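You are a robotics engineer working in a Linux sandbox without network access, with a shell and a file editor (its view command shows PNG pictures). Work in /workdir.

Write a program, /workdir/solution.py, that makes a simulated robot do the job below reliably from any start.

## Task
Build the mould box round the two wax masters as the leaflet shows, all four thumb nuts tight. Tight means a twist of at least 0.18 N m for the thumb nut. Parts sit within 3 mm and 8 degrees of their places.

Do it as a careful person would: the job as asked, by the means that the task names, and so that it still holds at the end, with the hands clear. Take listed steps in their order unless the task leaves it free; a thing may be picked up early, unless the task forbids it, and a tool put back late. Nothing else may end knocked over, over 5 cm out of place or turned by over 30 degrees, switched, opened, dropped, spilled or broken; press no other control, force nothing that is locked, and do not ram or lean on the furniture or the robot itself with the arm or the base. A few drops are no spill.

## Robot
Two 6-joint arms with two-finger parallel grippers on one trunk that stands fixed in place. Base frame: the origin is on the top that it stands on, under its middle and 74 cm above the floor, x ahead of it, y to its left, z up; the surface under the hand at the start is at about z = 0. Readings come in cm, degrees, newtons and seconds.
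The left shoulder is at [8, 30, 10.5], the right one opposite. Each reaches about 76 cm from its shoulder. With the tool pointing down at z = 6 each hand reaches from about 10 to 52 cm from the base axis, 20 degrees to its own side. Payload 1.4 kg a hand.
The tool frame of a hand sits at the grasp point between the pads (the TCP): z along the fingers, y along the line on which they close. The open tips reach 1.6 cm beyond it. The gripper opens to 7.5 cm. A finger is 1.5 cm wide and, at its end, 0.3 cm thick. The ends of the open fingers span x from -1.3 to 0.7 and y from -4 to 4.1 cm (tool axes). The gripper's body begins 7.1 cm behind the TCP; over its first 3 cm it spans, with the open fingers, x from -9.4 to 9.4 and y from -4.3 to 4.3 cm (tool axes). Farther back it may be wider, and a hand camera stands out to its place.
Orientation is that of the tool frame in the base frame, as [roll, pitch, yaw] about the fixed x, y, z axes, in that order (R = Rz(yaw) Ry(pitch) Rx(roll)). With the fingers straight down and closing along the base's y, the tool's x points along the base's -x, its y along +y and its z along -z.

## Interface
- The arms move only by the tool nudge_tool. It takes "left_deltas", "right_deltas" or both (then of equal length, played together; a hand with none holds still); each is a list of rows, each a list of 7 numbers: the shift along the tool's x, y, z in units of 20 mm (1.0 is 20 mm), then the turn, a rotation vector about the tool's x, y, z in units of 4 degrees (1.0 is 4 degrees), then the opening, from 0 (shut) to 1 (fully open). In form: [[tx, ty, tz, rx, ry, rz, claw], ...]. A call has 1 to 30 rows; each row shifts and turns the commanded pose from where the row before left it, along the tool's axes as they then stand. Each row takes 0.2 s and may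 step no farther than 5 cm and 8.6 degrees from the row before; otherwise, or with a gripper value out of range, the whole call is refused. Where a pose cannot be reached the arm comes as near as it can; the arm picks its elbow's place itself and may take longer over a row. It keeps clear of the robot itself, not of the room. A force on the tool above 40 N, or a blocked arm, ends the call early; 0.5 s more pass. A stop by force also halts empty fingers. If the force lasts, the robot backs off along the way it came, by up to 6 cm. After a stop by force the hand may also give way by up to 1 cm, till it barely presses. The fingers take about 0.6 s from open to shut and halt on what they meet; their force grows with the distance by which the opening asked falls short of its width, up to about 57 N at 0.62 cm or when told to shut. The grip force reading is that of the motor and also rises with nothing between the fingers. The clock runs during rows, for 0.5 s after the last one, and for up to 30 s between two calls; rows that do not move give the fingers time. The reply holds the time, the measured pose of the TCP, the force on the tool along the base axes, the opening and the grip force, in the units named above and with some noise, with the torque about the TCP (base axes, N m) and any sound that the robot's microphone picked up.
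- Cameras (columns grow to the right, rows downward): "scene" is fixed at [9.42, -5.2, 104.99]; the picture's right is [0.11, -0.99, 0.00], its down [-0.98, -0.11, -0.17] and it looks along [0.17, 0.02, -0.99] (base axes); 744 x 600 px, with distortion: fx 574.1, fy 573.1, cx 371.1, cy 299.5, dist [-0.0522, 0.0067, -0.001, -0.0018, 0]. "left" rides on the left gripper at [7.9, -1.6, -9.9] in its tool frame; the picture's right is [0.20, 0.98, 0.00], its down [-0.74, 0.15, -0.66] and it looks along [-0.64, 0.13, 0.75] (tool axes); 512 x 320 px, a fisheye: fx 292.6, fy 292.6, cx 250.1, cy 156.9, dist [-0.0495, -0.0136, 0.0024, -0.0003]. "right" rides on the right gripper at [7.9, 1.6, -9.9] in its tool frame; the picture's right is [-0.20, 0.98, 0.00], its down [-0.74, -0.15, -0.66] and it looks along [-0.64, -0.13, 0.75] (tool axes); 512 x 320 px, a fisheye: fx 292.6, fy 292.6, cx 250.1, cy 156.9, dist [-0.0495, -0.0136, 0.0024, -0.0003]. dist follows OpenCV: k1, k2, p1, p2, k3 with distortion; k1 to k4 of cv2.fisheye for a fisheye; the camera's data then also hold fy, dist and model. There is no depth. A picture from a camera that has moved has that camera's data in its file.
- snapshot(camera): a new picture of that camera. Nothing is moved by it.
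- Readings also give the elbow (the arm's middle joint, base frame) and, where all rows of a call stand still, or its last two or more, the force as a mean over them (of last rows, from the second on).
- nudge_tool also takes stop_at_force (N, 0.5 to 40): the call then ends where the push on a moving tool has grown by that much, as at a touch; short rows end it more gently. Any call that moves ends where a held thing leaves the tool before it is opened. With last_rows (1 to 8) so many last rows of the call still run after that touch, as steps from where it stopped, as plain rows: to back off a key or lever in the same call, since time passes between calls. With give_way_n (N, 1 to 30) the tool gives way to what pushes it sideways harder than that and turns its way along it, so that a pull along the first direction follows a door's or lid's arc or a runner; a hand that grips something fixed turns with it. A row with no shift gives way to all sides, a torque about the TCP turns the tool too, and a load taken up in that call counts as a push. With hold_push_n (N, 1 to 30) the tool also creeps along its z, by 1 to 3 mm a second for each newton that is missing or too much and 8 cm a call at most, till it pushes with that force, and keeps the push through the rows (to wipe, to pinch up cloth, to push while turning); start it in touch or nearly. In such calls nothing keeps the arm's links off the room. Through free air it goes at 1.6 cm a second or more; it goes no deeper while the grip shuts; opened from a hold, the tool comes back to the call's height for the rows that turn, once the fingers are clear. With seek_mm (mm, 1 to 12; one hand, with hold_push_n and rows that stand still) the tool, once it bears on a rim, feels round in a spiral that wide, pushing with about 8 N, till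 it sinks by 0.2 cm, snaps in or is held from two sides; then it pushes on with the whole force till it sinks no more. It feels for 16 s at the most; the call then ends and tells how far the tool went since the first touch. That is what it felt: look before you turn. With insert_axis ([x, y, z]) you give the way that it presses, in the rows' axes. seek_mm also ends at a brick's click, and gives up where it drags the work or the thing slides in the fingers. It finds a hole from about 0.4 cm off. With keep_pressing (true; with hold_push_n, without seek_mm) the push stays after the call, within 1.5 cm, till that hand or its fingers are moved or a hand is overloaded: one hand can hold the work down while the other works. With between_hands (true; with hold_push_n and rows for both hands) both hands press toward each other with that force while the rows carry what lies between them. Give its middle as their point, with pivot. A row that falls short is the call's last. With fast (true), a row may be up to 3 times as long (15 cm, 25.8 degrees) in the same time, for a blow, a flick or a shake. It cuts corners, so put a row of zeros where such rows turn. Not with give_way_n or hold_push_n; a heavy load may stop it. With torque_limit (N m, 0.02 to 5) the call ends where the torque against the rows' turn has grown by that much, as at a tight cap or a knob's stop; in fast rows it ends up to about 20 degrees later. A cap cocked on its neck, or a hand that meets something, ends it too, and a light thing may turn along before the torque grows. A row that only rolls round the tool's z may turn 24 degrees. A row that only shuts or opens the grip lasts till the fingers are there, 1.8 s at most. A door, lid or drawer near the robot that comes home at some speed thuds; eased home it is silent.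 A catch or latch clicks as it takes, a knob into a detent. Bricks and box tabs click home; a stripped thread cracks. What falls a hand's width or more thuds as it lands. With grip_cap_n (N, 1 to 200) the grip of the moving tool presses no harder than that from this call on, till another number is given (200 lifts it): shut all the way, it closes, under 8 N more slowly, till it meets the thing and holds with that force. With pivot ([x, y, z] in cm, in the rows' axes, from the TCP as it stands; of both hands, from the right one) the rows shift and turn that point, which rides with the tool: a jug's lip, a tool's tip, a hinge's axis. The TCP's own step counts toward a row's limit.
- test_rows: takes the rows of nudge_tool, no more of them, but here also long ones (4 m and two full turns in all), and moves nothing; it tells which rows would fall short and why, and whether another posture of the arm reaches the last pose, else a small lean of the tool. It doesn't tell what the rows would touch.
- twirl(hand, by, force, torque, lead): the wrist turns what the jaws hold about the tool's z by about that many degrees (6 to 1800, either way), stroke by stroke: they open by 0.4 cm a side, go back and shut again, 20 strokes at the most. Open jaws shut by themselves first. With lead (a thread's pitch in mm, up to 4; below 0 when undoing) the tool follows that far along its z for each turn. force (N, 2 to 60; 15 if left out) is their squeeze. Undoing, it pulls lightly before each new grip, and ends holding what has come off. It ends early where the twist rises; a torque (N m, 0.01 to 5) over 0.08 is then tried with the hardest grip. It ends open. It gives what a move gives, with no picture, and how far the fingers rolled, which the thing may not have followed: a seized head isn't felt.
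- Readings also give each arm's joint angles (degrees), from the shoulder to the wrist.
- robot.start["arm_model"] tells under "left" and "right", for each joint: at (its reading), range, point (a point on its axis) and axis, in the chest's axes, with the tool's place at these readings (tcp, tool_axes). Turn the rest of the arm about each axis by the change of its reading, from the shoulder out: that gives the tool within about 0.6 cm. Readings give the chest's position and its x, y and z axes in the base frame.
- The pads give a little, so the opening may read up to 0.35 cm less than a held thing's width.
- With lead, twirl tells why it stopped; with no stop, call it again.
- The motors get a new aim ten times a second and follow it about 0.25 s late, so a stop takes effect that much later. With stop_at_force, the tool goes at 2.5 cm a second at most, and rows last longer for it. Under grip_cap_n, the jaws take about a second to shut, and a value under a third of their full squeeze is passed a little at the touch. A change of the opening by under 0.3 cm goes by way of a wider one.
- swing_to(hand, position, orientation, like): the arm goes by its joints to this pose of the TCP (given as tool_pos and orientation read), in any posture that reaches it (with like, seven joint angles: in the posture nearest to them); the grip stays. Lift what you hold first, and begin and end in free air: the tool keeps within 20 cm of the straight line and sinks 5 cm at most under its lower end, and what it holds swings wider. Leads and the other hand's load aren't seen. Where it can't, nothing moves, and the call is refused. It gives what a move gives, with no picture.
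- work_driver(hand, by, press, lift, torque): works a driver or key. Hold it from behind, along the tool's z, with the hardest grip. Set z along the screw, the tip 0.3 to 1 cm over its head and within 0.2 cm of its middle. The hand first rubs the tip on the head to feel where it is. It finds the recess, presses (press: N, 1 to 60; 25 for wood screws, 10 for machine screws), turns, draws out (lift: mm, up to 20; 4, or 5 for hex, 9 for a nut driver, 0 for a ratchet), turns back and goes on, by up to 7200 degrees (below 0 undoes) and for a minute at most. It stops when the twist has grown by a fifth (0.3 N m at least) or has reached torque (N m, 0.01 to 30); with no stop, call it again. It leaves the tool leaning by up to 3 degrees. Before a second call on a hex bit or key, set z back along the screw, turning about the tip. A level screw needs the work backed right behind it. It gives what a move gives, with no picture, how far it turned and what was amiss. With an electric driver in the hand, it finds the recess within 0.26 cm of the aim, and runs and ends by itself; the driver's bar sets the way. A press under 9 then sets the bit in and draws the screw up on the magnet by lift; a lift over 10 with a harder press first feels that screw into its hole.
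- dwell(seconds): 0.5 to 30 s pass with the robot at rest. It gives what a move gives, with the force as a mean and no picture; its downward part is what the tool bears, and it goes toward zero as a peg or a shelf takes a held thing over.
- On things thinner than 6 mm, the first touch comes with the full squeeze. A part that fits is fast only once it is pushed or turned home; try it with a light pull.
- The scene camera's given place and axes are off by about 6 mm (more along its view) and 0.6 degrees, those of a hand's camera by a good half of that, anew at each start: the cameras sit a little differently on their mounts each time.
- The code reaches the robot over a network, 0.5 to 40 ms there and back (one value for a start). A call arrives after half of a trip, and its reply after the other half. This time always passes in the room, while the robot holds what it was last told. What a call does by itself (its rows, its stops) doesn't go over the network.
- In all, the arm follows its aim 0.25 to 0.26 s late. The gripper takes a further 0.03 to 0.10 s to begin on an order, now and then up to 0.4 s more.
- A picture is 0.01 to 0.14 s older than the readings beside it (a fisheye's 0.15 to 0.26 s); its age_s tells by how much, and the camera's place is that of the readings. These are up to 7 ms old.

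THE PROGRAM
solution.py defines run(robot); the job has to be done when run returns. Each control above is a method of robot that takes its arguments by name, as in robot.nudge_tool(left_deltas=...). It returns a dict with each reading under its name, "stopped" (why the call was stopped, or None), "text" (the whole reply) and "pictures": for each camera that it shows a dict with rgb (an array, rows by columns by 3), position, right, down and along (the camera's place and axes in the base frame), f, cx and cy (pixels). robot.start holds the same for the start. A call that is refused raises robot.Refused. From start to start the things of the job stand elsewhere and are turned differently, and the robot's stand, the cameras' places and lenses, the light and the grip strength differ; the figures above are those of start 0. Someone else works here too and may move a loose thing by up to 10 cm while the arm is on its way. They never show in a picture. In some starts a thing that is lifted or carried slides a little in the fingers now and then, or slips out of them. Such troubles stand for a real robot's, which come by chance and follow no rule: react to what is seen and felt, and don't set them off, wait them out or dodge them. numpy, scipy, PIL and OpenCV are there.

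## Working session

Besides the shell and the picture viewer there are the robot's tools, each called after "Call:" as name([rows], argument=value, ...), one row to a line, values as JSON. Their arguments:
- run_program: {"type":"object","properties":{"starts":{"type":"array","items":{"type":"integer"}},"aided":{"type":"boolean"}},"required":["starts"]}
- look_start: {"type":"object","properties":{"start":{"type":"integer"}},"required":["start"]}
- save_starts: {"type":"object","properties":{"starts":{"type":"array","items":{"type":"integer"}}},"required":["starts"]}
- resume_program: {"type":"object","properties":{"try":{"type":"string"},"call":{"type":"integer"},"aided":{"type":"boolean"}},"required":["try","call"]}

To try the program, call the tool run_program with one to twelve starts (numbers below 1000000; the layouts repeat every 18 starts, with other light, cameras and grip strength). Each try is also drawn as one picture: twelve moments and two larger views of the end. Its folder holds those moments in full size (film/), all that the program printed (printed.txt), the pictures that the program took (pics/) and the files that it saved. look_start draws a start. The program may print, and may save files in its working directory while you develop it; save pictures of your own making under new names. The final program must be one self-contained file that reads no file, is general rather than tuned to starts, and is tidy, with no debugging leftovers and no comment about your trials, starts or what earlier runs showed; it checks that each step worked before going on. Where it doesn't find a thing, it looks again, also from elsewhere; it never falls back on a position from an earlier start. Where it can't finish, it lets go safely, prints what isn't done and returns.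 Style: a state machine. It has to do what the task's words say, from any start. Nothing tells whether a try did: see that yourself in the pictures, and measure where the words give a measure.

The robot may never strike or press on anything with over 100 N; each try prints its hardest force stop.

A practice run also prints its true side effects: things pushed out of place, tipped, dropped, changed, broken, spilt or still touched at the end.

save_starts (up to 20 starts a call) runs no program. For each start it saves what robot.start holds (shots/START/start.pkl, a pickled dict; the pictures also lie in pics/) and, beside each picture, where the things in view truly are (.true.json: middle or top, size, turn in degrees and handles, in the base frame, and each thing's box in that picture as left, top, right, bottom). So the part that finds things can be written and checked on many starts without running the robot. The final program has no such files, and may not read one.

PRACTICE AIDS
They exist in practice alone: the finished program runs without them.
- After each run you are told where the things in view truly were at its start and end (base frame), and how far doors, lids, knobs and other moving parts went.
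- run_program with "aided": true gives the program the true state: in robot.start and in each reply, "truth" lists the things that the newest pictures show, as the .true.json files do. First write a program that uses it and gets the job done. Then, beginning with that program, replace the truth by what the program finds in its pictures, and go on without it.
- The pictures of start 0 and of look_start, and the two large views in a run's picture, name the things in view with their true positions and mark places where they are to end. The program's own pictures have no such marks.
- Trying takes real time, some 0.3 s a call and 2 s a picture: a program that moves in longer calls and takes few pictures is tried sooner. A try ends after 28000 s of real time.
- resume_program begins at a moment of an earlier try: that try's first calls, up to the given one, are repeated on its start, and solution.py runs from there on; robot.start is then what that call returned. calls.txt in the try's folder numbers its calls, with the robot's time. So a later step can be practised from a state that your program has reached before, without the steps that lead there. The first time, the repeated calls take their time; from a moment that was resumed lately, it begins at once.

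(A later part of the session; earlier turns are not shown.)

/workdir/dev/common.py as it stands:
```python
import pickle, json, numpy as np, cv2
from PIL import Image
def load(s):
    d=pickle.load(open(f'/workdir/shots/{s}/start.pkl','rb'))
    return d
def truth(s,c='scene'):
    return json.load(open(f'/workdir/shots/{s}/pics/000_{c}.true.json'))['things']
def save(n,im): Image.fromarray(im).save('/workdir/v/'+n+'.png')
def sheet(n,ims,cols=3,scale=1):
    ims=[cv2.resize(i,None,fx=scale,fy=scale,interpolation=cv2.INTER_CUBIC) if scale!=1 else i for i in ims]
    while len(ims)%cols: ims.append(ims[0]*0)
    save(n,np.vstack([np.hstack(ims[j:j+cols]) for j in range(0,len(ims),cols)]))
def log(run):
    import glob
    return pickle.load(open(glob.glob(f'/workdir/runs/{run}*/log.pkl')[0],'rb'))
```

```bash
cd /workdir; ls; ls dev dev/src; wc -l dev/src/*.py dev/exp.py dev/lib.py dev/rec.py; cat dev/src/p1_geometry.py dev/src/p2_view.py
```

```text
dev
pics
runs
shots
solution.py
start0
v
dev:
__pycache__
a1.py
a2.py
a3.py
a4.py
a5.py
a6.py
a7.py
a8.py
a9.py
b1.py
b2.py
b3.py
b4.py
b5.py
b6.py
b7.py
b8.py
c1.py
c2.py
c3.py
c4.py
c5.py
c6.py
cal.pkl
common.py
exp.py
k0.py
kin.py
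lib.py
p0.py
rec.py
src
vis0.py
xlib.py

dev/src:
p1_geometry.py
p2_view.py
p3_models.py
p4_arm.py
p5_plan.py
  163 dev/src/p1_geometry.py
  231 dev/src/p2_view.py
  157 dev/src/p3_models.py
  244 dev/src/p4_arm.py
  141 dev/src/p5_plan.py
  146 dev/exp.py
   33 dev/lib.py
   17 dev/rec.py
 1132 total
from dataclasses import dataclass, field

import cv2
import numpy as np
from scipy.spatial.transform import Rotation

rad, deg, norm = np.radians, np.degrees, np.linalg.norm
X, Y, Z = np.eye(3)


# ======================================================================================
# Poses (4 x 4 matrices, cm)
# ======================================================================================

def rx(a):
    c, s = np.cos(a), np.sin(a)
    return np.array([[1, 0, 0], [0, c, -s], [0, s, c]])


def ry(a):
    c, s = np.cos(a), np.sin(a)
    return np.array([[c, 0, s], [0, 1, 0], [-s, 0, c]])


def rz(a):
    c, s = np.cos(a), np.sin(a)
    return np.array([[c, -s, 0], [s, c, 0], [0, 0, 1]])


def pose(R=None, p=(0, 0, 0)):
    T = np.eye(4)
    if R is not None:
        T[:3, :3] = R
    T[:3, 3] = p
    return T


def upright(x, y, z=0.0, yaw=0.0):
    return pose(rz(yaw), (x, y, z))


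def inv(T):
    return pose(T[:3, :3].T, -T[:3, :3].T @ T[:3, 3])


def apply(T, points):
    return np.asarray(points, float) @ T[:3, :3].T + T[:3, 3]


def moved(T, shift):
    return pose(T[:3, :3], T[:3, 3] + shift)


def turn_of(R):
    return cv2.Rodrigues(np.ascontiguousarray(R))[0].ravel()


def turn_by(v):
    return cv2.Rodrigues(np.array(v, float))[0]


def step_by(x):
    """The pose of a shift x[:3] and a rotation vector x[3:]."""
    return pose(turn_by(x[3:]), x[:3])


def step_between(A, B):
    """The step, in A's axes, that leads from A to B."""
    D = inv(A) @ B
    return np.r_[D[:3, 3], turn_of(D[:3, :3])]


def blend(A, B, share):
    return A @ step_by(share * step_between(A, B))


def carry_over(T):
    """Turns a small step of a frame into the same step of the frame that it sees at T."""
    R, p = T[:3, :3], T[:3, 3]
    A = np.zeros((6, 6))
    A[:3, :3] = A[3:, 3:] = R.T
    A[:3, 3:] = R.T @ np.cross(np.eye(3), p).T
    return A


def spread(shift, turn):
    """The covariance of a pose from standard deviations in cm and degrees."""
    return np.diag(np.r_[np.broadcast_to(shift, 3), rad(np.broadcast_to(turn, 3))] ** 2)


def heading(T):
    return np.arctan2(T[1, 0], T[0, 0])


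def lean(T):
    """Degrees by which the z axis is off the vertical."""
    return deg(np.arccos(np.clip(T[2, 2], -1, 1)))


def tool_pose(p, yaw=0.0, tilt=0.0, roll=0.0):
    """Fingers down, the camera looking along yaw, the fingers leaning that way by tilt (degrees)."""
    return pose(rz(rad(yaw)) @ ry(rad(-tilt)) @ np.diag([-1.0, 1, -1]) @ rx(rad(roll)), p)


# ======================================================================================
# Arm kinematics. Joints: azimuth, shoulder, elbow, wrist pitch, wrist side, wrist roll.
# ======================================================================================

SIDES = {"left": 1, "right": -1}
UPPER_ARM, FOREARM, FOREARM_RISE = 26.4, np.hypot(24.5, 6.0), np.arctan2(6.0, 24.5)
FLANGE_TO_TOOL = pose([[0, 0, 1], [0, 1, 0], [-1, 0, 0]], (16.63, 0, -4.4))
JOINT_LOW = rad([-148, -88, -88, -88, -88, -118])
JOINT_HIGH = rad([148, 118, 85, 88, 88, 118])
JOINT_AXES = (2, 1, 1, 1, 2, 0)


def arm_base(side):
    return np.array([6.0, 30.0 * SIDES[side], 10.5])


def links(side, q):
    """The frames of the six joints, then the tool's."""
    frames = [pose(rz(q[0]), arm_base(side))]
    for link in (pose(ry(q[1]), (2, 0, 0)), pose(ry(q[2]), (0, 0, UPPER_ARM)), pose(ry(q[3]), (24.5, 0, 6)),
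                 pose(rz(q[4]), (7.4, 0, 0)), pose(rx(q[5])), FLANGE_TO_TOOL):
        frames.append(frames[-1] @ link)
    return frames


def upper_arm_room(side, q, T):
    """Centimetres left between the upper arm and the camera or the tail of the gripper."""
    turn = rz(q[0])
    points = apply(T, [(8.6, -1.6 * SIDES[side], -10.6), (-8, 0, -7), (0, 0, 0)]) - arm_base(side) - 2 * turn[:, 0]
    axis = turn @ ry(q[1])[:, 2]
    return norm(points - np.outer(np.clip(points @ axis, -5, UPPER_ARM), axis), axis=1).min() - 7.5


def joints_for(side, T):
    """The joint angles for a tool pose, and about how many degrees are left to the nearest limit."""
    flange = T @ inv(FLANGE_TO_TOOL)
    wrist = flange[:3, 3] - arm_base(side)
    azimuth = np.arctan2(wrist[1], wrist[0])
    R = rz(-azimuth) @ flange[:3, :3]
    swing, pitch = np.arcsin(np.clip(R[1, 0], -1, 1)), np.arctan2(-R[2, 0], R[0, 0])
    rest = (ry(pitch) @ rz(swing)).T @ R
    out = np.hypot(wrist[0], wrist[1]) - 2 - 7.4 * np.cos(pitch)
    up = wrist[2] + 7.4 * np.sin(pitch)
    span = np.hypot(out, up)
    bend = np.arccos(np.clip((UPPER_ARM ** 2 + span ** 2 - FOREARM ** 2) / (2 * UPPER_ARM * span), -1, 1))
    shoulder = np.arctan2(out, up) - bend
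    fore = FOREARM_RISE - np.arctan2(up - UPPER_ARM * np.cos(shoulder), out - UPPER_ARM * np.sin(shoulder))
    q = np.array([azimuth, shoulder, fore - shoulder, pitch - fore, swing, np.arctan2(rest[2, 1], rest[1, 1])])
    stretch = UPPER_ARM + FOREARM - 0.2 - span
    return q, min(deg(np.minimum(q - JOINT_LOW, JOINT_HIGH - q).min()), 5 * stretch, 4 * upper_arm_room(side, q, T))


def jacobian(frames):
    """Steps of the tool, in its own axes, per radian of each joint."""
    tool = frames[-1]
    axes = np.array([F[:3, k] for F, k in zip(frames, JOINT_AXES)])
    arms = tool[:3, 3] - np.array([F[:3, 3] for F in frames[:6]])
    return np.vstack([(np.cross(axes, arms) @ tool[:3, :3]).T, (axes @ tool[:3, :3]).T])


# ======================================================================================
# Pictures, and the fitting of edge models to them
# ======================================================================================

# How lightness, greenness and warmth change across an edge, from the inside out.
OPPONENTS = np.array([(1 / 3, -1, 1), (1 / 3, 2, 0), (1 / 3, -1, -1)], np.float32)
ANY, LIGHTER, DARKER, GREENER = (0, 0, 0), (1, 0, 0), (-1, 0, 0), (0, 1, 0)
WARMER, COOLER = (0, 0, 0.5), (0, 0, -0.5)


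def sample(image, uv):
    flat = uv.reshape(len(uv), -1, 2).astype(np.float32)
    values = cv2.remap(image, flat[..., 0], flat[..., 1], cv2.INTER_LINEAR, borderMode=cv2.BORDER_REPLICATE)
    return values.reshape(uv.shape[:-1] + image.shape[2:])


class View:
    """A fisheye picture with the camera's pose T."""

    def __init__(self, picture, T):
        self.T = T
        self.focal = np.array([picture["f"], picture.get("fy", picture["f"])])
        self.centre = np.array([picture["cx"], picture["cy"]])
        self.bend = np.array(picture["dist"][:4])
        self.rgb = picture["rgb"]
        self.smooth = cv2.GaussianBlur(self.rgb.astype(np.float32), (0, 0), 0.5) + 10
        self.colour = np.log(self.smooth) @ OPPONENTS
        self.open = np.zeros(self.rgb.shape[:2], np.uint8)
        self.open[3:-3, 3:-3] = 1

    def widening(self, angle):
        return np.polyval(np.r_[self.bend[::-1], 1], angle * angle)

    def project(self, points, T=np.eye(4)):
        """The pixels of points that are given in the frame T."""
        c = apply(inv(self.T) @ T, points)
        off = np.hypot(c[..., 0], c[..., 1]) + 1e-9
        angle = np.minimum(np.arctan2(off, c[..., 2]), 1.5)
        return c[..., :2] * (angle * self.widening(angle) / off)[..., None] * self.focal + self.centre

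    def rays(self, uv):
        m = (np.asarray(uv, float) - self.centre) / self.focal
        off = norm(m, axis=-1) + 1e-9
        angle = off
        for _ in range(10):
            angle = off / self.widening(angle)
        return np.concatenate([m * (np.sin(angle) / off)[..., None], np.cos(angle)[..., None]], -1) @ self.T[:3, :3].T

    def on_level(self, uv, z):
        """Where the pixels' rays meet the height z."""
        rays = self.rays(uv)
        return self.T[:3, 3] + rays * ((z - self.T[2, 3]) / np.minimum(rays[..., 2:], -1e-3))

    def shows(self, uv):
        u, v = np.moveaxis(np.rint(uv).astype(int), -1, 0)
        return self.open[np.clip(v, 0, self.open.shape[0] - 1), np.clip(u, 0, self.open.shape[1] - 1)] > 0

    def cover(self, corners, T, margin=3):
        """Leaves out the pixels of a convex body."""
        hull = cv2.convexHull(np.rint(self.project(corners, T)).astype(np.int32))
        cv2.fillConvexPoly(self.open, hull, 0)
        cv2.polylines(self.open, [hull], True, 0, 2 * margin + 1)


def edges_at(points, along, outward, change):
    """Rows of: a point of an edge, the edge's direction, its outer side, and the change of colour."""
    return np.hstack([np.broadcast_to(np.asarray(a, float), np.shape(points)) for a in (points, along, outward, change)])


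def line(a, b, outward, change, pitch=0.25):
    a, b = np.array(a, float), np.array(b, float)
    count = max(1, round(norm(b - a) / pitch))
    return edges_at(a + np.outer((np.arange(count) + 0.5) / count, b - a), (b - a) / norm(b - a), outward, change)


def ring(centre, radius, change, count=24):
    angle = (np.arange(count) + 0.5) / count * 2 * np.pi
    out = np.c_[np.cos(angle), np.sin(angle), 0 * angle]
    return edges_at(centre + radius * out, np.cross(Z, out), out, change)


def flanks(x, y, radius, low, high, eye, change, pitch=0.15):
    """The two outlines of an upright cylinder."""
    towards = np.arctan2(eye[1] - y, eye[0] - x)
    half = np.arccos(min(1.0, radius / np.hypot(eye[0] - x, eye[1] - y)))
    outs = [rz(towards + side * half)[:, 0] for side in (-1, 1)]
    return np.vstack([line((x, y, low) + radius * o, (x, y, high) + radius * o, o, change, pitch) for o in outs])


def turned(edges, T):
    return np.hstack([apply(T, edges[:, :3]), edges[:, 3:6] @ T[:3, :3].T, edges[:, 6:9] @ T[:3, :3].T, edges[:, 9:]])


def facing(edges, eye):
    return np.sum((eye - edges[:, :3]) * edges[:, 6:9], axis=1) > 0


@dataclass
class Box:
    T: np.ndarray
    half: np.ndarray
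    round: bool = False

    def distance(self, points):
        points = np.abs(apply(inv(self.T), points))
        if self.round:
            points = np.stack([norm(points[..., :2], axis=-1), 0 * points[..., 1], points[..., 2]], -1)
        beyond = points - self.half
        return norm(np.maximum(beyond, 0), axis=-1) + np.minimum(beyond.max(axis=-1), 0)

    def hides(self, points, eye):
        points, eye = apply(inv(self.T), points), apply(inv(self.T), eye)
        way = np.where(np.abs(eye - points) < 1e-9, 1e-9, eye - points)
        a, b = (0.03 - self.half - points) / way, (self.half - 0.03 - points) / way
        enter, leave = np.minimum(a, b).max(axis=-1), np.maximum(a, b).min(axis=-1)
        return (leave > np.maximum(enter, 0)) & (enter < 1)

    def at(self, T):
        return Box(T @ self.T, self.half, self.round)

    def points(self, pitch=1.0):
        axes = [np.linspace(-h, h, int(2 * h / pitch) + 2) for h in self.half]
        points = np.stack(np.meshgrid(*axes), -1).reshape(-1, 3)
        if self.round:
            points[:, :2] *= np.minimum(1, self.half[0] / (norm(points[:, :2], axis=1, keepdims=True) + 1e-9))
        return apply(self.T, points)


def block(length, width, low, high, x=0.0, y=0.0):
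    return Box(upright(x, y, (low + high) / 2), np.array([length, width, high - low]) / 2)


def drum(diameter, low, high, x=0.0, y=0.0):
    return Box(upright(x, y, (low + high) / 2), np.array([diameter, diameter, high - low]) / 2, True)


def unhidden(points, eye, boxes):
    free = np.ones(len(points), bool)
    for box in boxes:
        free &= ~box.hides(points, eye)
    return free


class Outline:
    """The edges of a model at pose T that the view should show, in pixels."""

    def __init__(self, view, model, T, hiders=()):
        edges = model(apply(inv(T), view.T[:3, 3]))
        self.total = len(edges)
        free = view.shows(view.project(edges[:, :3], T)) & unhidden(apply(T, edges[:, :3]), view.T[:3, 3], hiders)
        edges = edges[free]
        self.view, self.points, self.change = view, edges[:, :3], edges[:, 9:]
        self.uv = view.project(self.points, T)
        along = view.project(self.points + 0.02 * edges[:, 3:6], T) - self.uv
        self.along = along / (norm(along, axis=1, keepdims=True) + 1e-9)
        across = self.along[:, ::-1] * [-1, 1]
        outward = view.project(self.points + 0.02 * edges[:, 6:9], T) - self.uv
        self.across = across * np.where(np.sum(outward * across, axis=1, keepdims=True) < 0, -1, 1)

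    def contrast(self, difference):
        """How strongly colour differences, (edges, places, 3), speak for these edges."""
        return np.where(self.change.any(axis=1)[:, None], np.einsum("epc,ec->ep", difference, self.change),
                        0.7 * norm(difference, axis=2))

    def best_shift(self, reach):
        """The shift in pixels that lays the outline best on the picture, and its mean contrast (0 to 1)."""
        steps = np.arange(-reach, reach + 0.1, 1.5)
        shifts = np.stack(np.meshgrid(steps, steps), -1).reshape(-1, 2)
        places, side = self.uv[:, None] + shifts, 1.5 * self.across[:, None]
        contrast = self.contrast(sample(self.view.colour, places + side) - sample(self.view.colour, places - side))
        score = (np.clip(contrast / 0.15, -0.3, 1) * self.view.shows(places)).mean(axis=0)
        return shifts[score.argmax()], score.max()

    def find(self, reach):
        """For each edge point the matching pixel across it, and how far it can be trusted."""
        steps = np.arange(-reach - 1.5, reach + 1.6, 0.5)
        places = self.uv[:, None] + steps[:, None] * self.across[:, None]
        profile = sum(sample(self.view.smooth, places + k * self.along[:, None]) for k in (-1.2, 0, 1.2))
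        contrast = self.contrast((profile[:, 3:] - profile[:, :-3]) / profile.mean(axis=1, keepdims=True) @ OPPONENTS)
        steps = (steps[3:] + steps[:-3])[1:-1] / 2
        before, here, after = contrast[:, :-2], contrast[:, 1:-1], contrast[:, 2:]
        merit = (here >= after) * (here > before) * np.sqrt(np.clip(here, 0, 0.3)) * np.exp(-(steps / reach) ** 2)
        pick = np.arange(len(merit)), merit.argmax(axis=1)
        a, b, c = before[pick], here[pick], after[pick]
        offset = steps[pick[1]] + 0.5 * np.clip(0.5 * (a - c) / np.minimum(a - 2 * b + c, -1e-9), -0.5, 0.5)
        found = self.uv + offset[:, None] * self.across
        return found, (merit[pick] > 0) * self.view.shows(found) * np.clip((b - 0.025) / 0.06, 0, 1)

    def slopes(self, T):
        """Pixels that each edge moves across itself per step of the model."""
        here = self.view.project(self.points, T)
        g = np.stack([np.sum((self.view.project(self.points + 0.01 * e, T) - here) * self.across, axis=1)
                      for e in (X, Y, Z)], 1) / 0.01
        return np.hstack([g, np.cross(self.points, g)])


@dataclass
class Fit:
    T: np.ndarray
    information: np.ndarray = field(default_factory=lambda: np.zeros((6, 6)))
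    pull: np.ndarray = field(default_factory=lambda: np.zeros(6))
    agreement: float = 0.0
    count: int = 0


def fit_edges(view, model, guess, doubt, search=0, reaches=(4, 2.5, 2), hiders=(), start=None):
    """The pose of an edge model that suits both the picture and a guess with the covariance doubt.

    Blur makes a thing look a little thicker or thinner all round; that is fitted too, and left out."""
    prior = np.linalg.inv(doubt)
    T = guess if start is None else start
    fit, swell = Fit(T), 0.0
    for reach in ([None] if search else []) + list(reaches):
        outline = Outline(view, model, T, hiders)
        if len(outline.uv) < 8:
            return Fit(T)
        if reach is None:
            found, trust, slack = outline.uv + outline.best_shift(search)[0], np.ones(len(outline.uv)), 50.0
        else:
            (found, trust), slack = outline.find(reach), reach / 3
        for _ in range(4):
            miss = np.sum((found - view.project(outline.points, T)) * outline.across, axis=1)
            weight = trust / (1 + ((miss - swell) / slack) ** 2)
            J, share = outline.slopes(T), weight / (weight.sum() + 10)
            weighted = weight[:, None] * (J - share @ J)
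            information, pull = weighted.T @ J, weighted.T @ miss
            step = np.linalg.solve(information + prior, pull + prior @ step_between(T, guess))
            T, swell = T @ step_by(step), np.clip(share @ (miss - J @ step), -0.7, 0.7)
        fit = Fit(T, information, pull - information @ step, float(np.mean(trust * np.exp(-(miss - swell) ** 2 / 2))), len(miss))
    return fit
```

```bash
cd /workdir; cat dev/src/p3_models.py dev/src/p4_arm.py
```

```text
# ======================================================================================
# What the things look like. Each model gives the edges seen from an eye in its own frame.
# ======================================================================================

PLATE_TOP, STUD_TOP, PIN_TOP = 1.6, 8.13, 2.25
STUDS = [(x, y) for x in (4.0, -4.0) for y in (6.0, -6.0)]
PINS = [(0.0, 2.6), (0.0, -2.6)]
PLATE_BOXES = [block(14, 18, 0, PLATE_TOP)] + [block(0.8, 0.8, PLATE_TOP, 5.2, x, y) for x, y in STUDS]
PLATE_BOXES += [drum(0.55, 5.2, STUD_TOP, x, y) for x, y in STUDS]
FRAME_BARS = [block(14.4, 2, 0, 0.8, 0, y) for y in (4.2, -4.2)] + [block(2.4, 10.4, 0, 0.8, x, 0) for x in (6, -6)]


def finger_edges(gap):
    def model(eye):
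        edges = []
        for side in (-1, 1):
            def at(x, thick, z):
                return x, side * (gap / 2 + thick), z
            edges += [line(at(0.475, 0.35, 1.18), at(0.475, 0.68, -0.72), side * Y, LIGHTER, 0.15),
                      line(at(0.48, 0.93, -1.48), at(0.49, 1.835, -3.69), side * Y, LIGHTER, 0.17),
                      line(at(0.475, 0.06, 1.616), at(0.475, 0.22, 1.616), Z, LIGHTER, 0.03),
                      line(at(0.2, -0.026, 1.576), at(-0.6, -0.026, 1.461), -side * Y, LIGHTER, 0.15),
                      line(at(-1.2, -0.007, 1.0), at(-3.6, 0.115, -1.74), -side * Y, LIGHTER, 0.25)]
        return np.vstack(edges)
    return model


def finger_hulls(gap):
    """The corners of the convex pieces of both fingers and of the rail above them."""
    sections = [(1.62, -0.8, 0.31), (-0.97, -2.9, 0.73), (-4.6, -7.5, 2.25), (-5.8, -9.0, 2.35)]
    hulls = [[(x, side * (gap / 2 + y), z) for z, back, thick in pair for x in (0.5, back) for y in (0, thick)]
             for side in (-1, 1) for pair in zip(sections, sections[1:])]
    return hulls + [[(x, y, z) for x in (0.6, -9) for y in (-5, 0, 5) for z in (-4.9, -8)]]


def plate_edges(eye):
    edges = []
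    for out, along, reach, half in ((X, Y, 7, 9), (-X, Y, 7, 9), (Y, X, 9, 7), (-Y, X, 9, 7)):
        a, b = reach * out - half * along, reach * out + half * along
        side_seen = eye @ out > reach + 0.1 * eye[2]
        if side_seen:
            edges += [line(a + PLATE_TOP * Z, b + PLATE_TOP * Z, out, DARKER, 0.4), line(a + 0.37 * Z, b + 0.37 * Z, out, (0.5, 0.7, 0), 0.8)]
        elif eye @ out < reach + 0.02 * eye[2]:
            edges.append(line(a + PLATE_TOP * Z, b + PLATE_TOP * Z, out, GREENER, 0.4))
    edges = np.vstack(edges)
    return edges[unhidden(edges[:, :3], eye, PLATE_BOXES[1:])]


def stud_edges(eye, studs=STUDS):
    """The threaded ends of the studs."""
    edges = []
    for x, y in studs:
        top = ring(np.array([x, y, STUD_TOP]), 0.25, ANY, 14)
        edges += [flanks(x, y, 0.25, 7.0, STUD_TOP - 0.1, eye, ANY), top[~facing(top, eye)]]
    return np.vstack(edges)


def shank_edges(eye, studs=STUDS):
    """Where the studs' square shanks meet the plate."""
    edges = np.vstack([turned(line((0.35, -0.3, 0), (0.35, 0.3, 0), X, LIGHTER, 0.15), upright(x, y, PLATE_TOP, k * np.pi / 2))
                       for x, y in studs for k in range(4)])
    return edges[facing(edges, eye)]



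def quartered(edges):
    return np.vstack([turned(edges, upright(0, 0, 0, k * np.pi / 2)) for k in range(4)])


def rim(radius, z, bulge=0.0, rise=0.0, turn=0.0):
    """Points round a body; five petals make them bulge and rise."""
    angle = np.linspace(0, 2 * np.pi, round(radius * 32), endpoint=False)
    petal = np.abs(np.cos(2.5 * (angle - turn))) - 0.64
    out = radius + bulge * petal
    return np.c_[out * np.cos(angle), out * np.sin(angle), z + rise * petal]


def outline_of(rims, eye, change):
    """The parts of a body's rims that make its outline."""
    axes = np.linalg.svd(eye[None])[2]
    seen = [(points - eye) @ axes.T for points in rims]
    flat = [(c[:, 1] + 1j * c[:, 2]) / c[:, 0] for c in seen]
    edges = []
    for points, own in zip(rims, flat):
        free = np.ones(len(own), bool)
        for other in flat:
            if other is not own:
                a, b = own - other.mean(), other - other.mean()
                free &= np.abs(a) > np.interp(np.angle(a), np.angle(b), np.abs(b), period=2 * np.pi)
        along = np.roll(points, -1, axis=0) - np.roll(points, 1, axis=0)
        along /= norm(along, axis=1, keepdims=True)
        edges.append(edges_at(points, along, np.cross(along, Z), change)[free])
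    return np.vstack(edges)


def hole(x, y, z, radius, change=DARKER, count=14):
    edges = ring(np.array([x, y, z]), radius, change, count)
    edges[:, 6:9] *= -1
    return edges


def nut_edges(eye):
    rims = outline_of([rim(1.25, 0.55), rim(1.25, 1.6)], eye, COOLER)
    return np.vstack([rims, flanks(0, 0, 1.25, 0.7, 1.5, eye, COOLER, 0.4), hole(0, 0, 1.6, 0.3)])


def rose_edges(eye):
    return outline_of([rim(1.4, 0), rim(1.89, 1.86, 0.23, 0.81), rim(1.48, 2.37, 0.35, 0.23, 0.5)], eye, (0, 0.5, -0.3))


def daisy_edges(eye):
    return np.vstack([outline_of([rim(1.4, 0), rim(1.94, 1.39)], eye, COOLER), ring(2.08 * Z, 0.58, (0.5, 0.8, -0.3))])


def post_edges(eye):
    grey = (-0.6, 0.8, 0)
    top = [line((1.1, y, 4.5), (1.1, y + 0.6, 4.5), X, grey, 0.15) for y in (-1.04, 0.44)]
    top += [line((0.71, -0.24, 4.5), (0.71, 0.24, 4.5), X, grey, 0.16), line((0.47, -0.4, 4.5), (0.47, 0.4, 4.5), -X, DARKER, 0.2)]
    edges = [quartered(np.vstack(top))]
    for k in range(4):
        T = upright(0, 0, 0, k * np.pi / 2)
        x, y, _ = apply(inv(T), eye)
        if x > 1.1 + 0.25 * abs(y) + 0.15 * abs(eye[2] - 2):
            face = [line((1.1, s * 0.25, 0.3), (1.1, s * 0.25, 3.7), -s * Y, ANY, 0.5) for s in (-1, 1)]
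            face += [line((1.1, s * 1.1, 0.3), (1.1, s * 1.1, 4.2), s * Y, ANY, 0.5) for s in (-1, 1) if s * y < 1.1]
            face += [line((1.1, s, 0), (1.1, s + 0.6, 0), -Z, ANY, 0.2) for s in (-1.0, 0.4)]
            edges.append(turned(np.vstack(face), T))
    return np.vstack(edges)


def wall_edges(length, foot):
    """Foot: whether the lower corner is free. The top of a wall looks pale along its far side."""
    def model(eye):
        x, face, change = length / 2, np.copysign(1, eye[1]), (0, 0.3, -0.7)
        edges = [line((-x, face * y, 4.4), (x, face * y, 4.4), face * np.sign(y) * Y, change, 0.3) for y in (0.19, -0.14)]
        for end in (-1, 1):
            if end * eye[0] > x + 0.5:
                edges += [line((end * x, s * 0.19, 0.6), (end * x, s * 0.19, 4.3), s * Y, change, 0.3) for s in (-1, 1)]
                edges += [line((end * x, -0.1, 0), (end * x, 0.1, 0), -Z, change, 0.02)] if foot else []
            else:
                edges.append(line((end * x, -0.1, 4.4), (end * x, 0.1, 4.4), end * X, change, 0.02))
                if abs(eye[1]) > 1:
                    edges.append(line((end * x, face * 0.19, 0.6), (end * x, face * 0.19, 4.3), end * X, change, 0.3))
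        return np.vstack(edges)
    return model


def frame_edges(eye):
    edges = [hole(x, y, 0.8, 0.38) for x in (-6, 6) for y in (-4, 4)]
    for out, along, reach, half in ((X, Y, 7.2, 5.2), (Y, X, 5.2, 7.2), (X, Y, -4.8, 3.2), (Y, X, -3.2, 4.8)):
        for o in (out, -out):
            a, b = reach * o - half * along, reach * o + half * along
            side_seen = eye @ o > reach
            edges.append(line(a + (0 if side_seen else 0.8) * Z, b + (0 if side_seen else 0.8) * Z, o, WARMER, 0.4))
    edges = np.vstack(edges)
    return edges[unhidden(edges[:, :3], eye, FRAME_BARS)]


# ======================================================================================
# The arms: calibration against the plate, and motion in true poses
# ======================================================================================

MASSES = [(1, (0, 0, 13), 1.2), (2, (12, 0, 6), 0.9), (3, (4, 0, 0), 0.45), (4, (3, 0, 0), 0.4), (6, (-1, 0, -8), 0.75)]
FRICTION = rad([0.10, 0.22, 0.14, 0.18, 0.17, 0.17])
FULL_GAP = 7.5


def gravity(frames):
    """The torques of the arm's weight on its joints, N m."""
    torque = np.zeros(6)
    for link, centre, mass in MASSES:
        centre = apply(frames[link], centre)
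        for j in range(min(link + 1, 6)):
            axis, arm = frames[j][:3, JOINT_AXES[j]], centre - frames[j][:3, 3]
            torque[j] += 0.0981 * mass * (axis[1] * arm[0] - axis[0] * arm[1])
    return torque


class Calibration:
    """A Kalman filter for the plate's place and for how far each hand lies from its readings.

    An arm has six groups of six errors: its foot, its joints' zeros, their sag, their backlash,
    its tool, and a rest that holds only near the pose where it was seen."""

    REST = spread(0.04, 0.15)

    def __init__(self):
        means, variances = [], []
        for sign in SIDES.values():
            means += [np.r_[0, 0, 0, rad([0.3 * sign, -0.4, 0])], np.zeros(12),
                      rad([-0.1, -0.02, -0.02, -0.04, -0.04, -0.01]), np.zeros(12)]
            variances += [np.diag(spread(0.35, 0.4)), rad([1.0, 1.0, 1.0, 2.0, 2.2, 2.6]) ** 2,
                          rad([0.01, 0.1, 0.25, 0.6, 0.7, 0.3]) ** 2, np.full(6, rad(0.03) ** 2),
                          np.diag(spread(0.2, 0.3)), np.diag(self.REST)]
        self.x = np.concatenate(means + [np.zeros(3)])
        self.P = np.diag(np.concatenate(variances + [np.zeros(3)]))

    @staticmethod
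    def part(side):
        first = 36 * list(SIDES).index(side)
        return slice(first, first + 36)

    @property
    def plate(self):
        return upright(self.x[-3], self.x[-2], 0, self.x[-1])

    def guess_plate(self, T, shift, turn):
        self.x[-3:] = T[0, 3], T[1, 3], heading(T)
        self.P[-3:], self.P[:, -3:] = 0, 0
        self.doubt_plate(shift, turn)

    def doubt_plate(self, shift, turn):
        self.P[-3:, -3:] += np.diag([shift, shift, rad(turn)]) ** 2

    def forget(self, side, way):
        """Lets the rest fade after the hand has gone a way (cm)."""
        rest, keep = slice(self.part(side).stop - 6, self.part(side).stop), np.exp(-way / 15)
        self.x[rest] *= keep
        self.P[rest] *= keep
        self.P[:, rest] *= keep
        self.P[rest, rest] += (1 - keep ** 2) * self.REST

    def tool(self, side, q, play):
        foot, zero, sag, lash, tool, rest = self.x[self.part(side)].reshape(6, 6)
        base = pose(None, arm_base(side))
        frames = links(side, q + zero + sag * gravity(links(side, q)) + lash * play)
        return base @ step_by(foot) @ inv(base) @ frames[-1] @ step_by(tool + rest)

    def tool_slopes(self, side, q, play):
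        frames = links(side, q)
        J, H = jacobian(frames), np.zeros((6, len(self.x)))
        H[:, self.part(side)] = np.hstack([carry_over(moved(frames[-1], -arm_base(side))), J, J * gravity(frames),
                                           J * play, np.eye(6), np.eye(6)])
        return H

    def plate_seen(self, side, q, play):
        """The plate in the tool's frame, and its steps per error."""
        T = inv(self.tool(side, q, play)) @ self.plate
        H = -carry_over(T) @ self.tool_slopes(side, q, play)
        H[:2, -3:-1], H[5, -1] = self.plate[:2, :2].T, 1
        return T, H

    def plate_doubt(self, side, q, play):
        H = self.plate_seen(side, q, play)[1]
        return H @ self.P @ H.T

    def learn(self, side, q, play, fit):
        """Takes in a fit of the plate, made with the tool where this calibration had it."""
        before, seen = self.x.copy(), inv(self.tool(side, q, play)) @ fit.T
        information = fit.information / 3
        for _ in range(3):
            T, H = self.plate_seen(side, q, play)
            pull = fit.pull / 3 + information @ (step_between(T, seen) + H @ (self.x - before))
            gain = self.P @ H.T @ np.linalg.inv(information @ H @ self.P @ H.T + np.eye(6))
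            self.x = before + gain @ pull
        P = self.P - gain @ information @ H @ self.P
        self.P = (P + P.T) / 2


def eased(count):
    """Shares of a way for so many rows, slow at both ends."""
    return (1 - np.cos(np.pi * np.arange(1, count + 1) / count)) / 2


def straight(A, B, pace=2.0):
    """Poses from A to B along a line, at pace cm a row at most."""
    way = step_between(A, B)
    count = int(np.ceil(1.57 * max(norm(way[:3]) / pace, deg(norm(way[3:])) / 7, 0.1)))
    return [A @ step_by(share * way) for share in eased(count)]


class Arm:
    def __init__(self, robot, side, calibration):
        self.robot, self.side, self.calibration = robot, side, calibration
        self.play, self.way, self.claw = np.zeros(6), np.zeros(6), 1.0
        self.q = joints_for(side, self.pose_in(robot.start))[0]
        self.take(robot.start)
        self.command = self.read
        self.mount = inv(self.read) @ self.camera_in(robot.start["pictures"][side])

    def pose_in(self, reply):
        angles = reply[self.side + "_orientation"]
        return pose(Rotation.from_euler("xyz", angles, degrees=True).as_matrix(), reply[self.side + "_tool_pos"])

    @staticmethod
    def camera_in(picture):
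        axes = np.array([picture["right"], picture["down"], picture["along"]]).T
        return pose(Rotation.from_matrix(axes).as_matrix(), picture["position"])

    def take(self, reply, passed=()):
        """Takes over a reply's readings; passed are the joint angles that led there."""
        self.reply, self.read, self.gap = reply, self.pose_in(reply), reply[self.side + "_finger_gap"]
        q, before = joints_for(self.side, self.read)[0], self.q
        self.calibration.forget(self.side, 30 * np.abs(q - before).max())
        for step in passed:
            before = np.where(np.abs(step - q) > rad(0.7), step, before)
        self.q, self.play = q, np.clip(self.play + (q - before) / rad(0.15), -1, 1)

    def adopt(self, reply):
        """Takes over the readings of a call that left the command wherever the hand got to."""
        self.take(reply)
        self.command, self.way = self.read, np.zeros(6)
        return reply

    @property
    def T(self):
        return self.calibration.tool(self.side, self.q, self.play)

    def joints(self, T, rounds=3):
        """The readings at which the tool is truly at T, and the degrees left to the nearest limit."""
        read = T
        for _ in range(rounds):
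            q = joints_for(self.side, read)[0]
            read = links(self.side, q)[-1] @ inv(self.calibration.tool(self.side, q, self.play)) @ T
        return joints_for(self.side, read)

    def send(self, commands, passed=(), **options):
        """Plays commanded poses. Returns why the call was stopped or fell short, or None."""
        rows = []
        for command in commands:
            step = step_between(self.command, command)
            count = int(max(norm(step[:3]) / 4.5, deg(norm(step[3:])) / 8.2)) + 1
            for left in range(count, 0, -1):
                step = step_between(self.command, command) / left
                rows.append([*(step[:3] / 2).tolist(), *(deg(step[3:]) / 4).tolist(), self.claw])
                self.command = self.command @ step_by(step)
        for first in range(0, len(rows), 30):
            reply = self.robot.nudge_tool(**{self.side + "_deltas": rows[first:first + 30]}, **options)
            stopped = reply["stopped"] or ("out of reach" if "out of reach" in reply["text"] else None)
            if stopped or "hold_push_n" in options:
                self.adopt(reply)
                return stopped
        self.take(reply, passed)
        return None

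    def follow(self, path, **options):
        """Goes through joint angles in free air, leading each joint by its friction. Returns why it was stopped, or None."""
        commands, before = [], self.q
        for q in path:
            self.way, before = np.clip(self.way + (q - before) / rad(0.2), -1, 1), q
            commands.append(links(self.side, q + FRICTION * self.way)[-1])
        stopped = self.send(commands + commands[-1:] * 2, path, **options)
        if not stopped:
            implied = links(self.side, self.q + FRICTION * self.way)[-1]
            drift = step_between(self.command, implied)
            self.command = blend(self.command, implied, np.clip(max(norm(drift[:3]) / 0.6, deg(norm(drift[3:])) / 1.5), 0.3, 1))
        return stopped

    def slide(self, T, pace=2.0, **options):
        """Moves the tool along a line to the true pose T."""
        return self.follow([self.joints(P)[0] for P in straight(self.T, T, pace)], **options)

    def lead(self, start, poses, **options):
        """Moves the command as the true poses go on from start, wherever the tool is held back."""
        origin = self.command @ inv(links(self.side, self.joints(start)[0])[-1])
        return self.send([origin @ links(self.side, self.joints(T)[0])[-1] for T in list(poses) + [poses[-1]]], **options)

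    def mend(self, T, point, gains):
        """The step of the command that takes away so much of the tool's miss of T, at a point of it."""
        turn = 0.8 * step_between(self.T, T)[3:]
        shift = self.T[:3, :3].T @ ((apply(T, point) - apply(self.T, point)) * gains)
        return step_by(np.r_[shift - np.cross(turn, point), turn])

    def settle(self, T, point=(0, 0, 0), within=0.05, tries=6):
        """Works against the joints' friction till a point of the tool lies as it does at T, above all sideways."""
        for left in range(tries, -1, -1):
            shift, turn = apply(T, point) - apply(self.T, point), step_between(self.T, T)[3:]
            if norm(shift * [1, 1, 0.35]) < within and deg(norm(turn)) < 9 * within:
                return True
            if left and self.send([self.command @ self.mend(T, point, [1.0, 1.0, 0.7])] * 2):
                break
        return False

    def steer(self, start, poses, point, gains=(0.8, 0.8, 0.3)):
        """Goes through near poses one by one, and mends the miss of each on the way to the next."""
        for before, T in zip([start] + poses, poses):
            self.send([self.command @ self.mend(before, point, gains) @ inv(before) @ T] * 2)

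    def set_gap(self, gap, **options):
        self.claw = float(np.clip(gap / FULL_GAP, 0, 1))
        return self.send([self.command] * 2, **options)

    def picture(self):
        return self.robot.snapshot(camera=self.side)["pictures"][self.side]

    def view(self):
        view = View(self.picture(), self.T @ self.mount)
        for hull in finger_hulls(self.gap):
            view.cover(hull, self.T)
        return view

    def find_mount(self):
        """Finds where the camera sits from the outline of the open fingers."""
        seen = inv(self.mount)
        A = carry_over(seen)
        fit = fit_edges(View(self.picture(), np.eye(4)), finger_edges(self.gap), seen, A @ spread(0.35, 0.3) @ A.T,
                        search=12, reaches=(5, 3, 2, 2))
        if fit.agreement > 0.7:
            self.mount = inv(fit.T)
        return fit.agreement > 0.7
```

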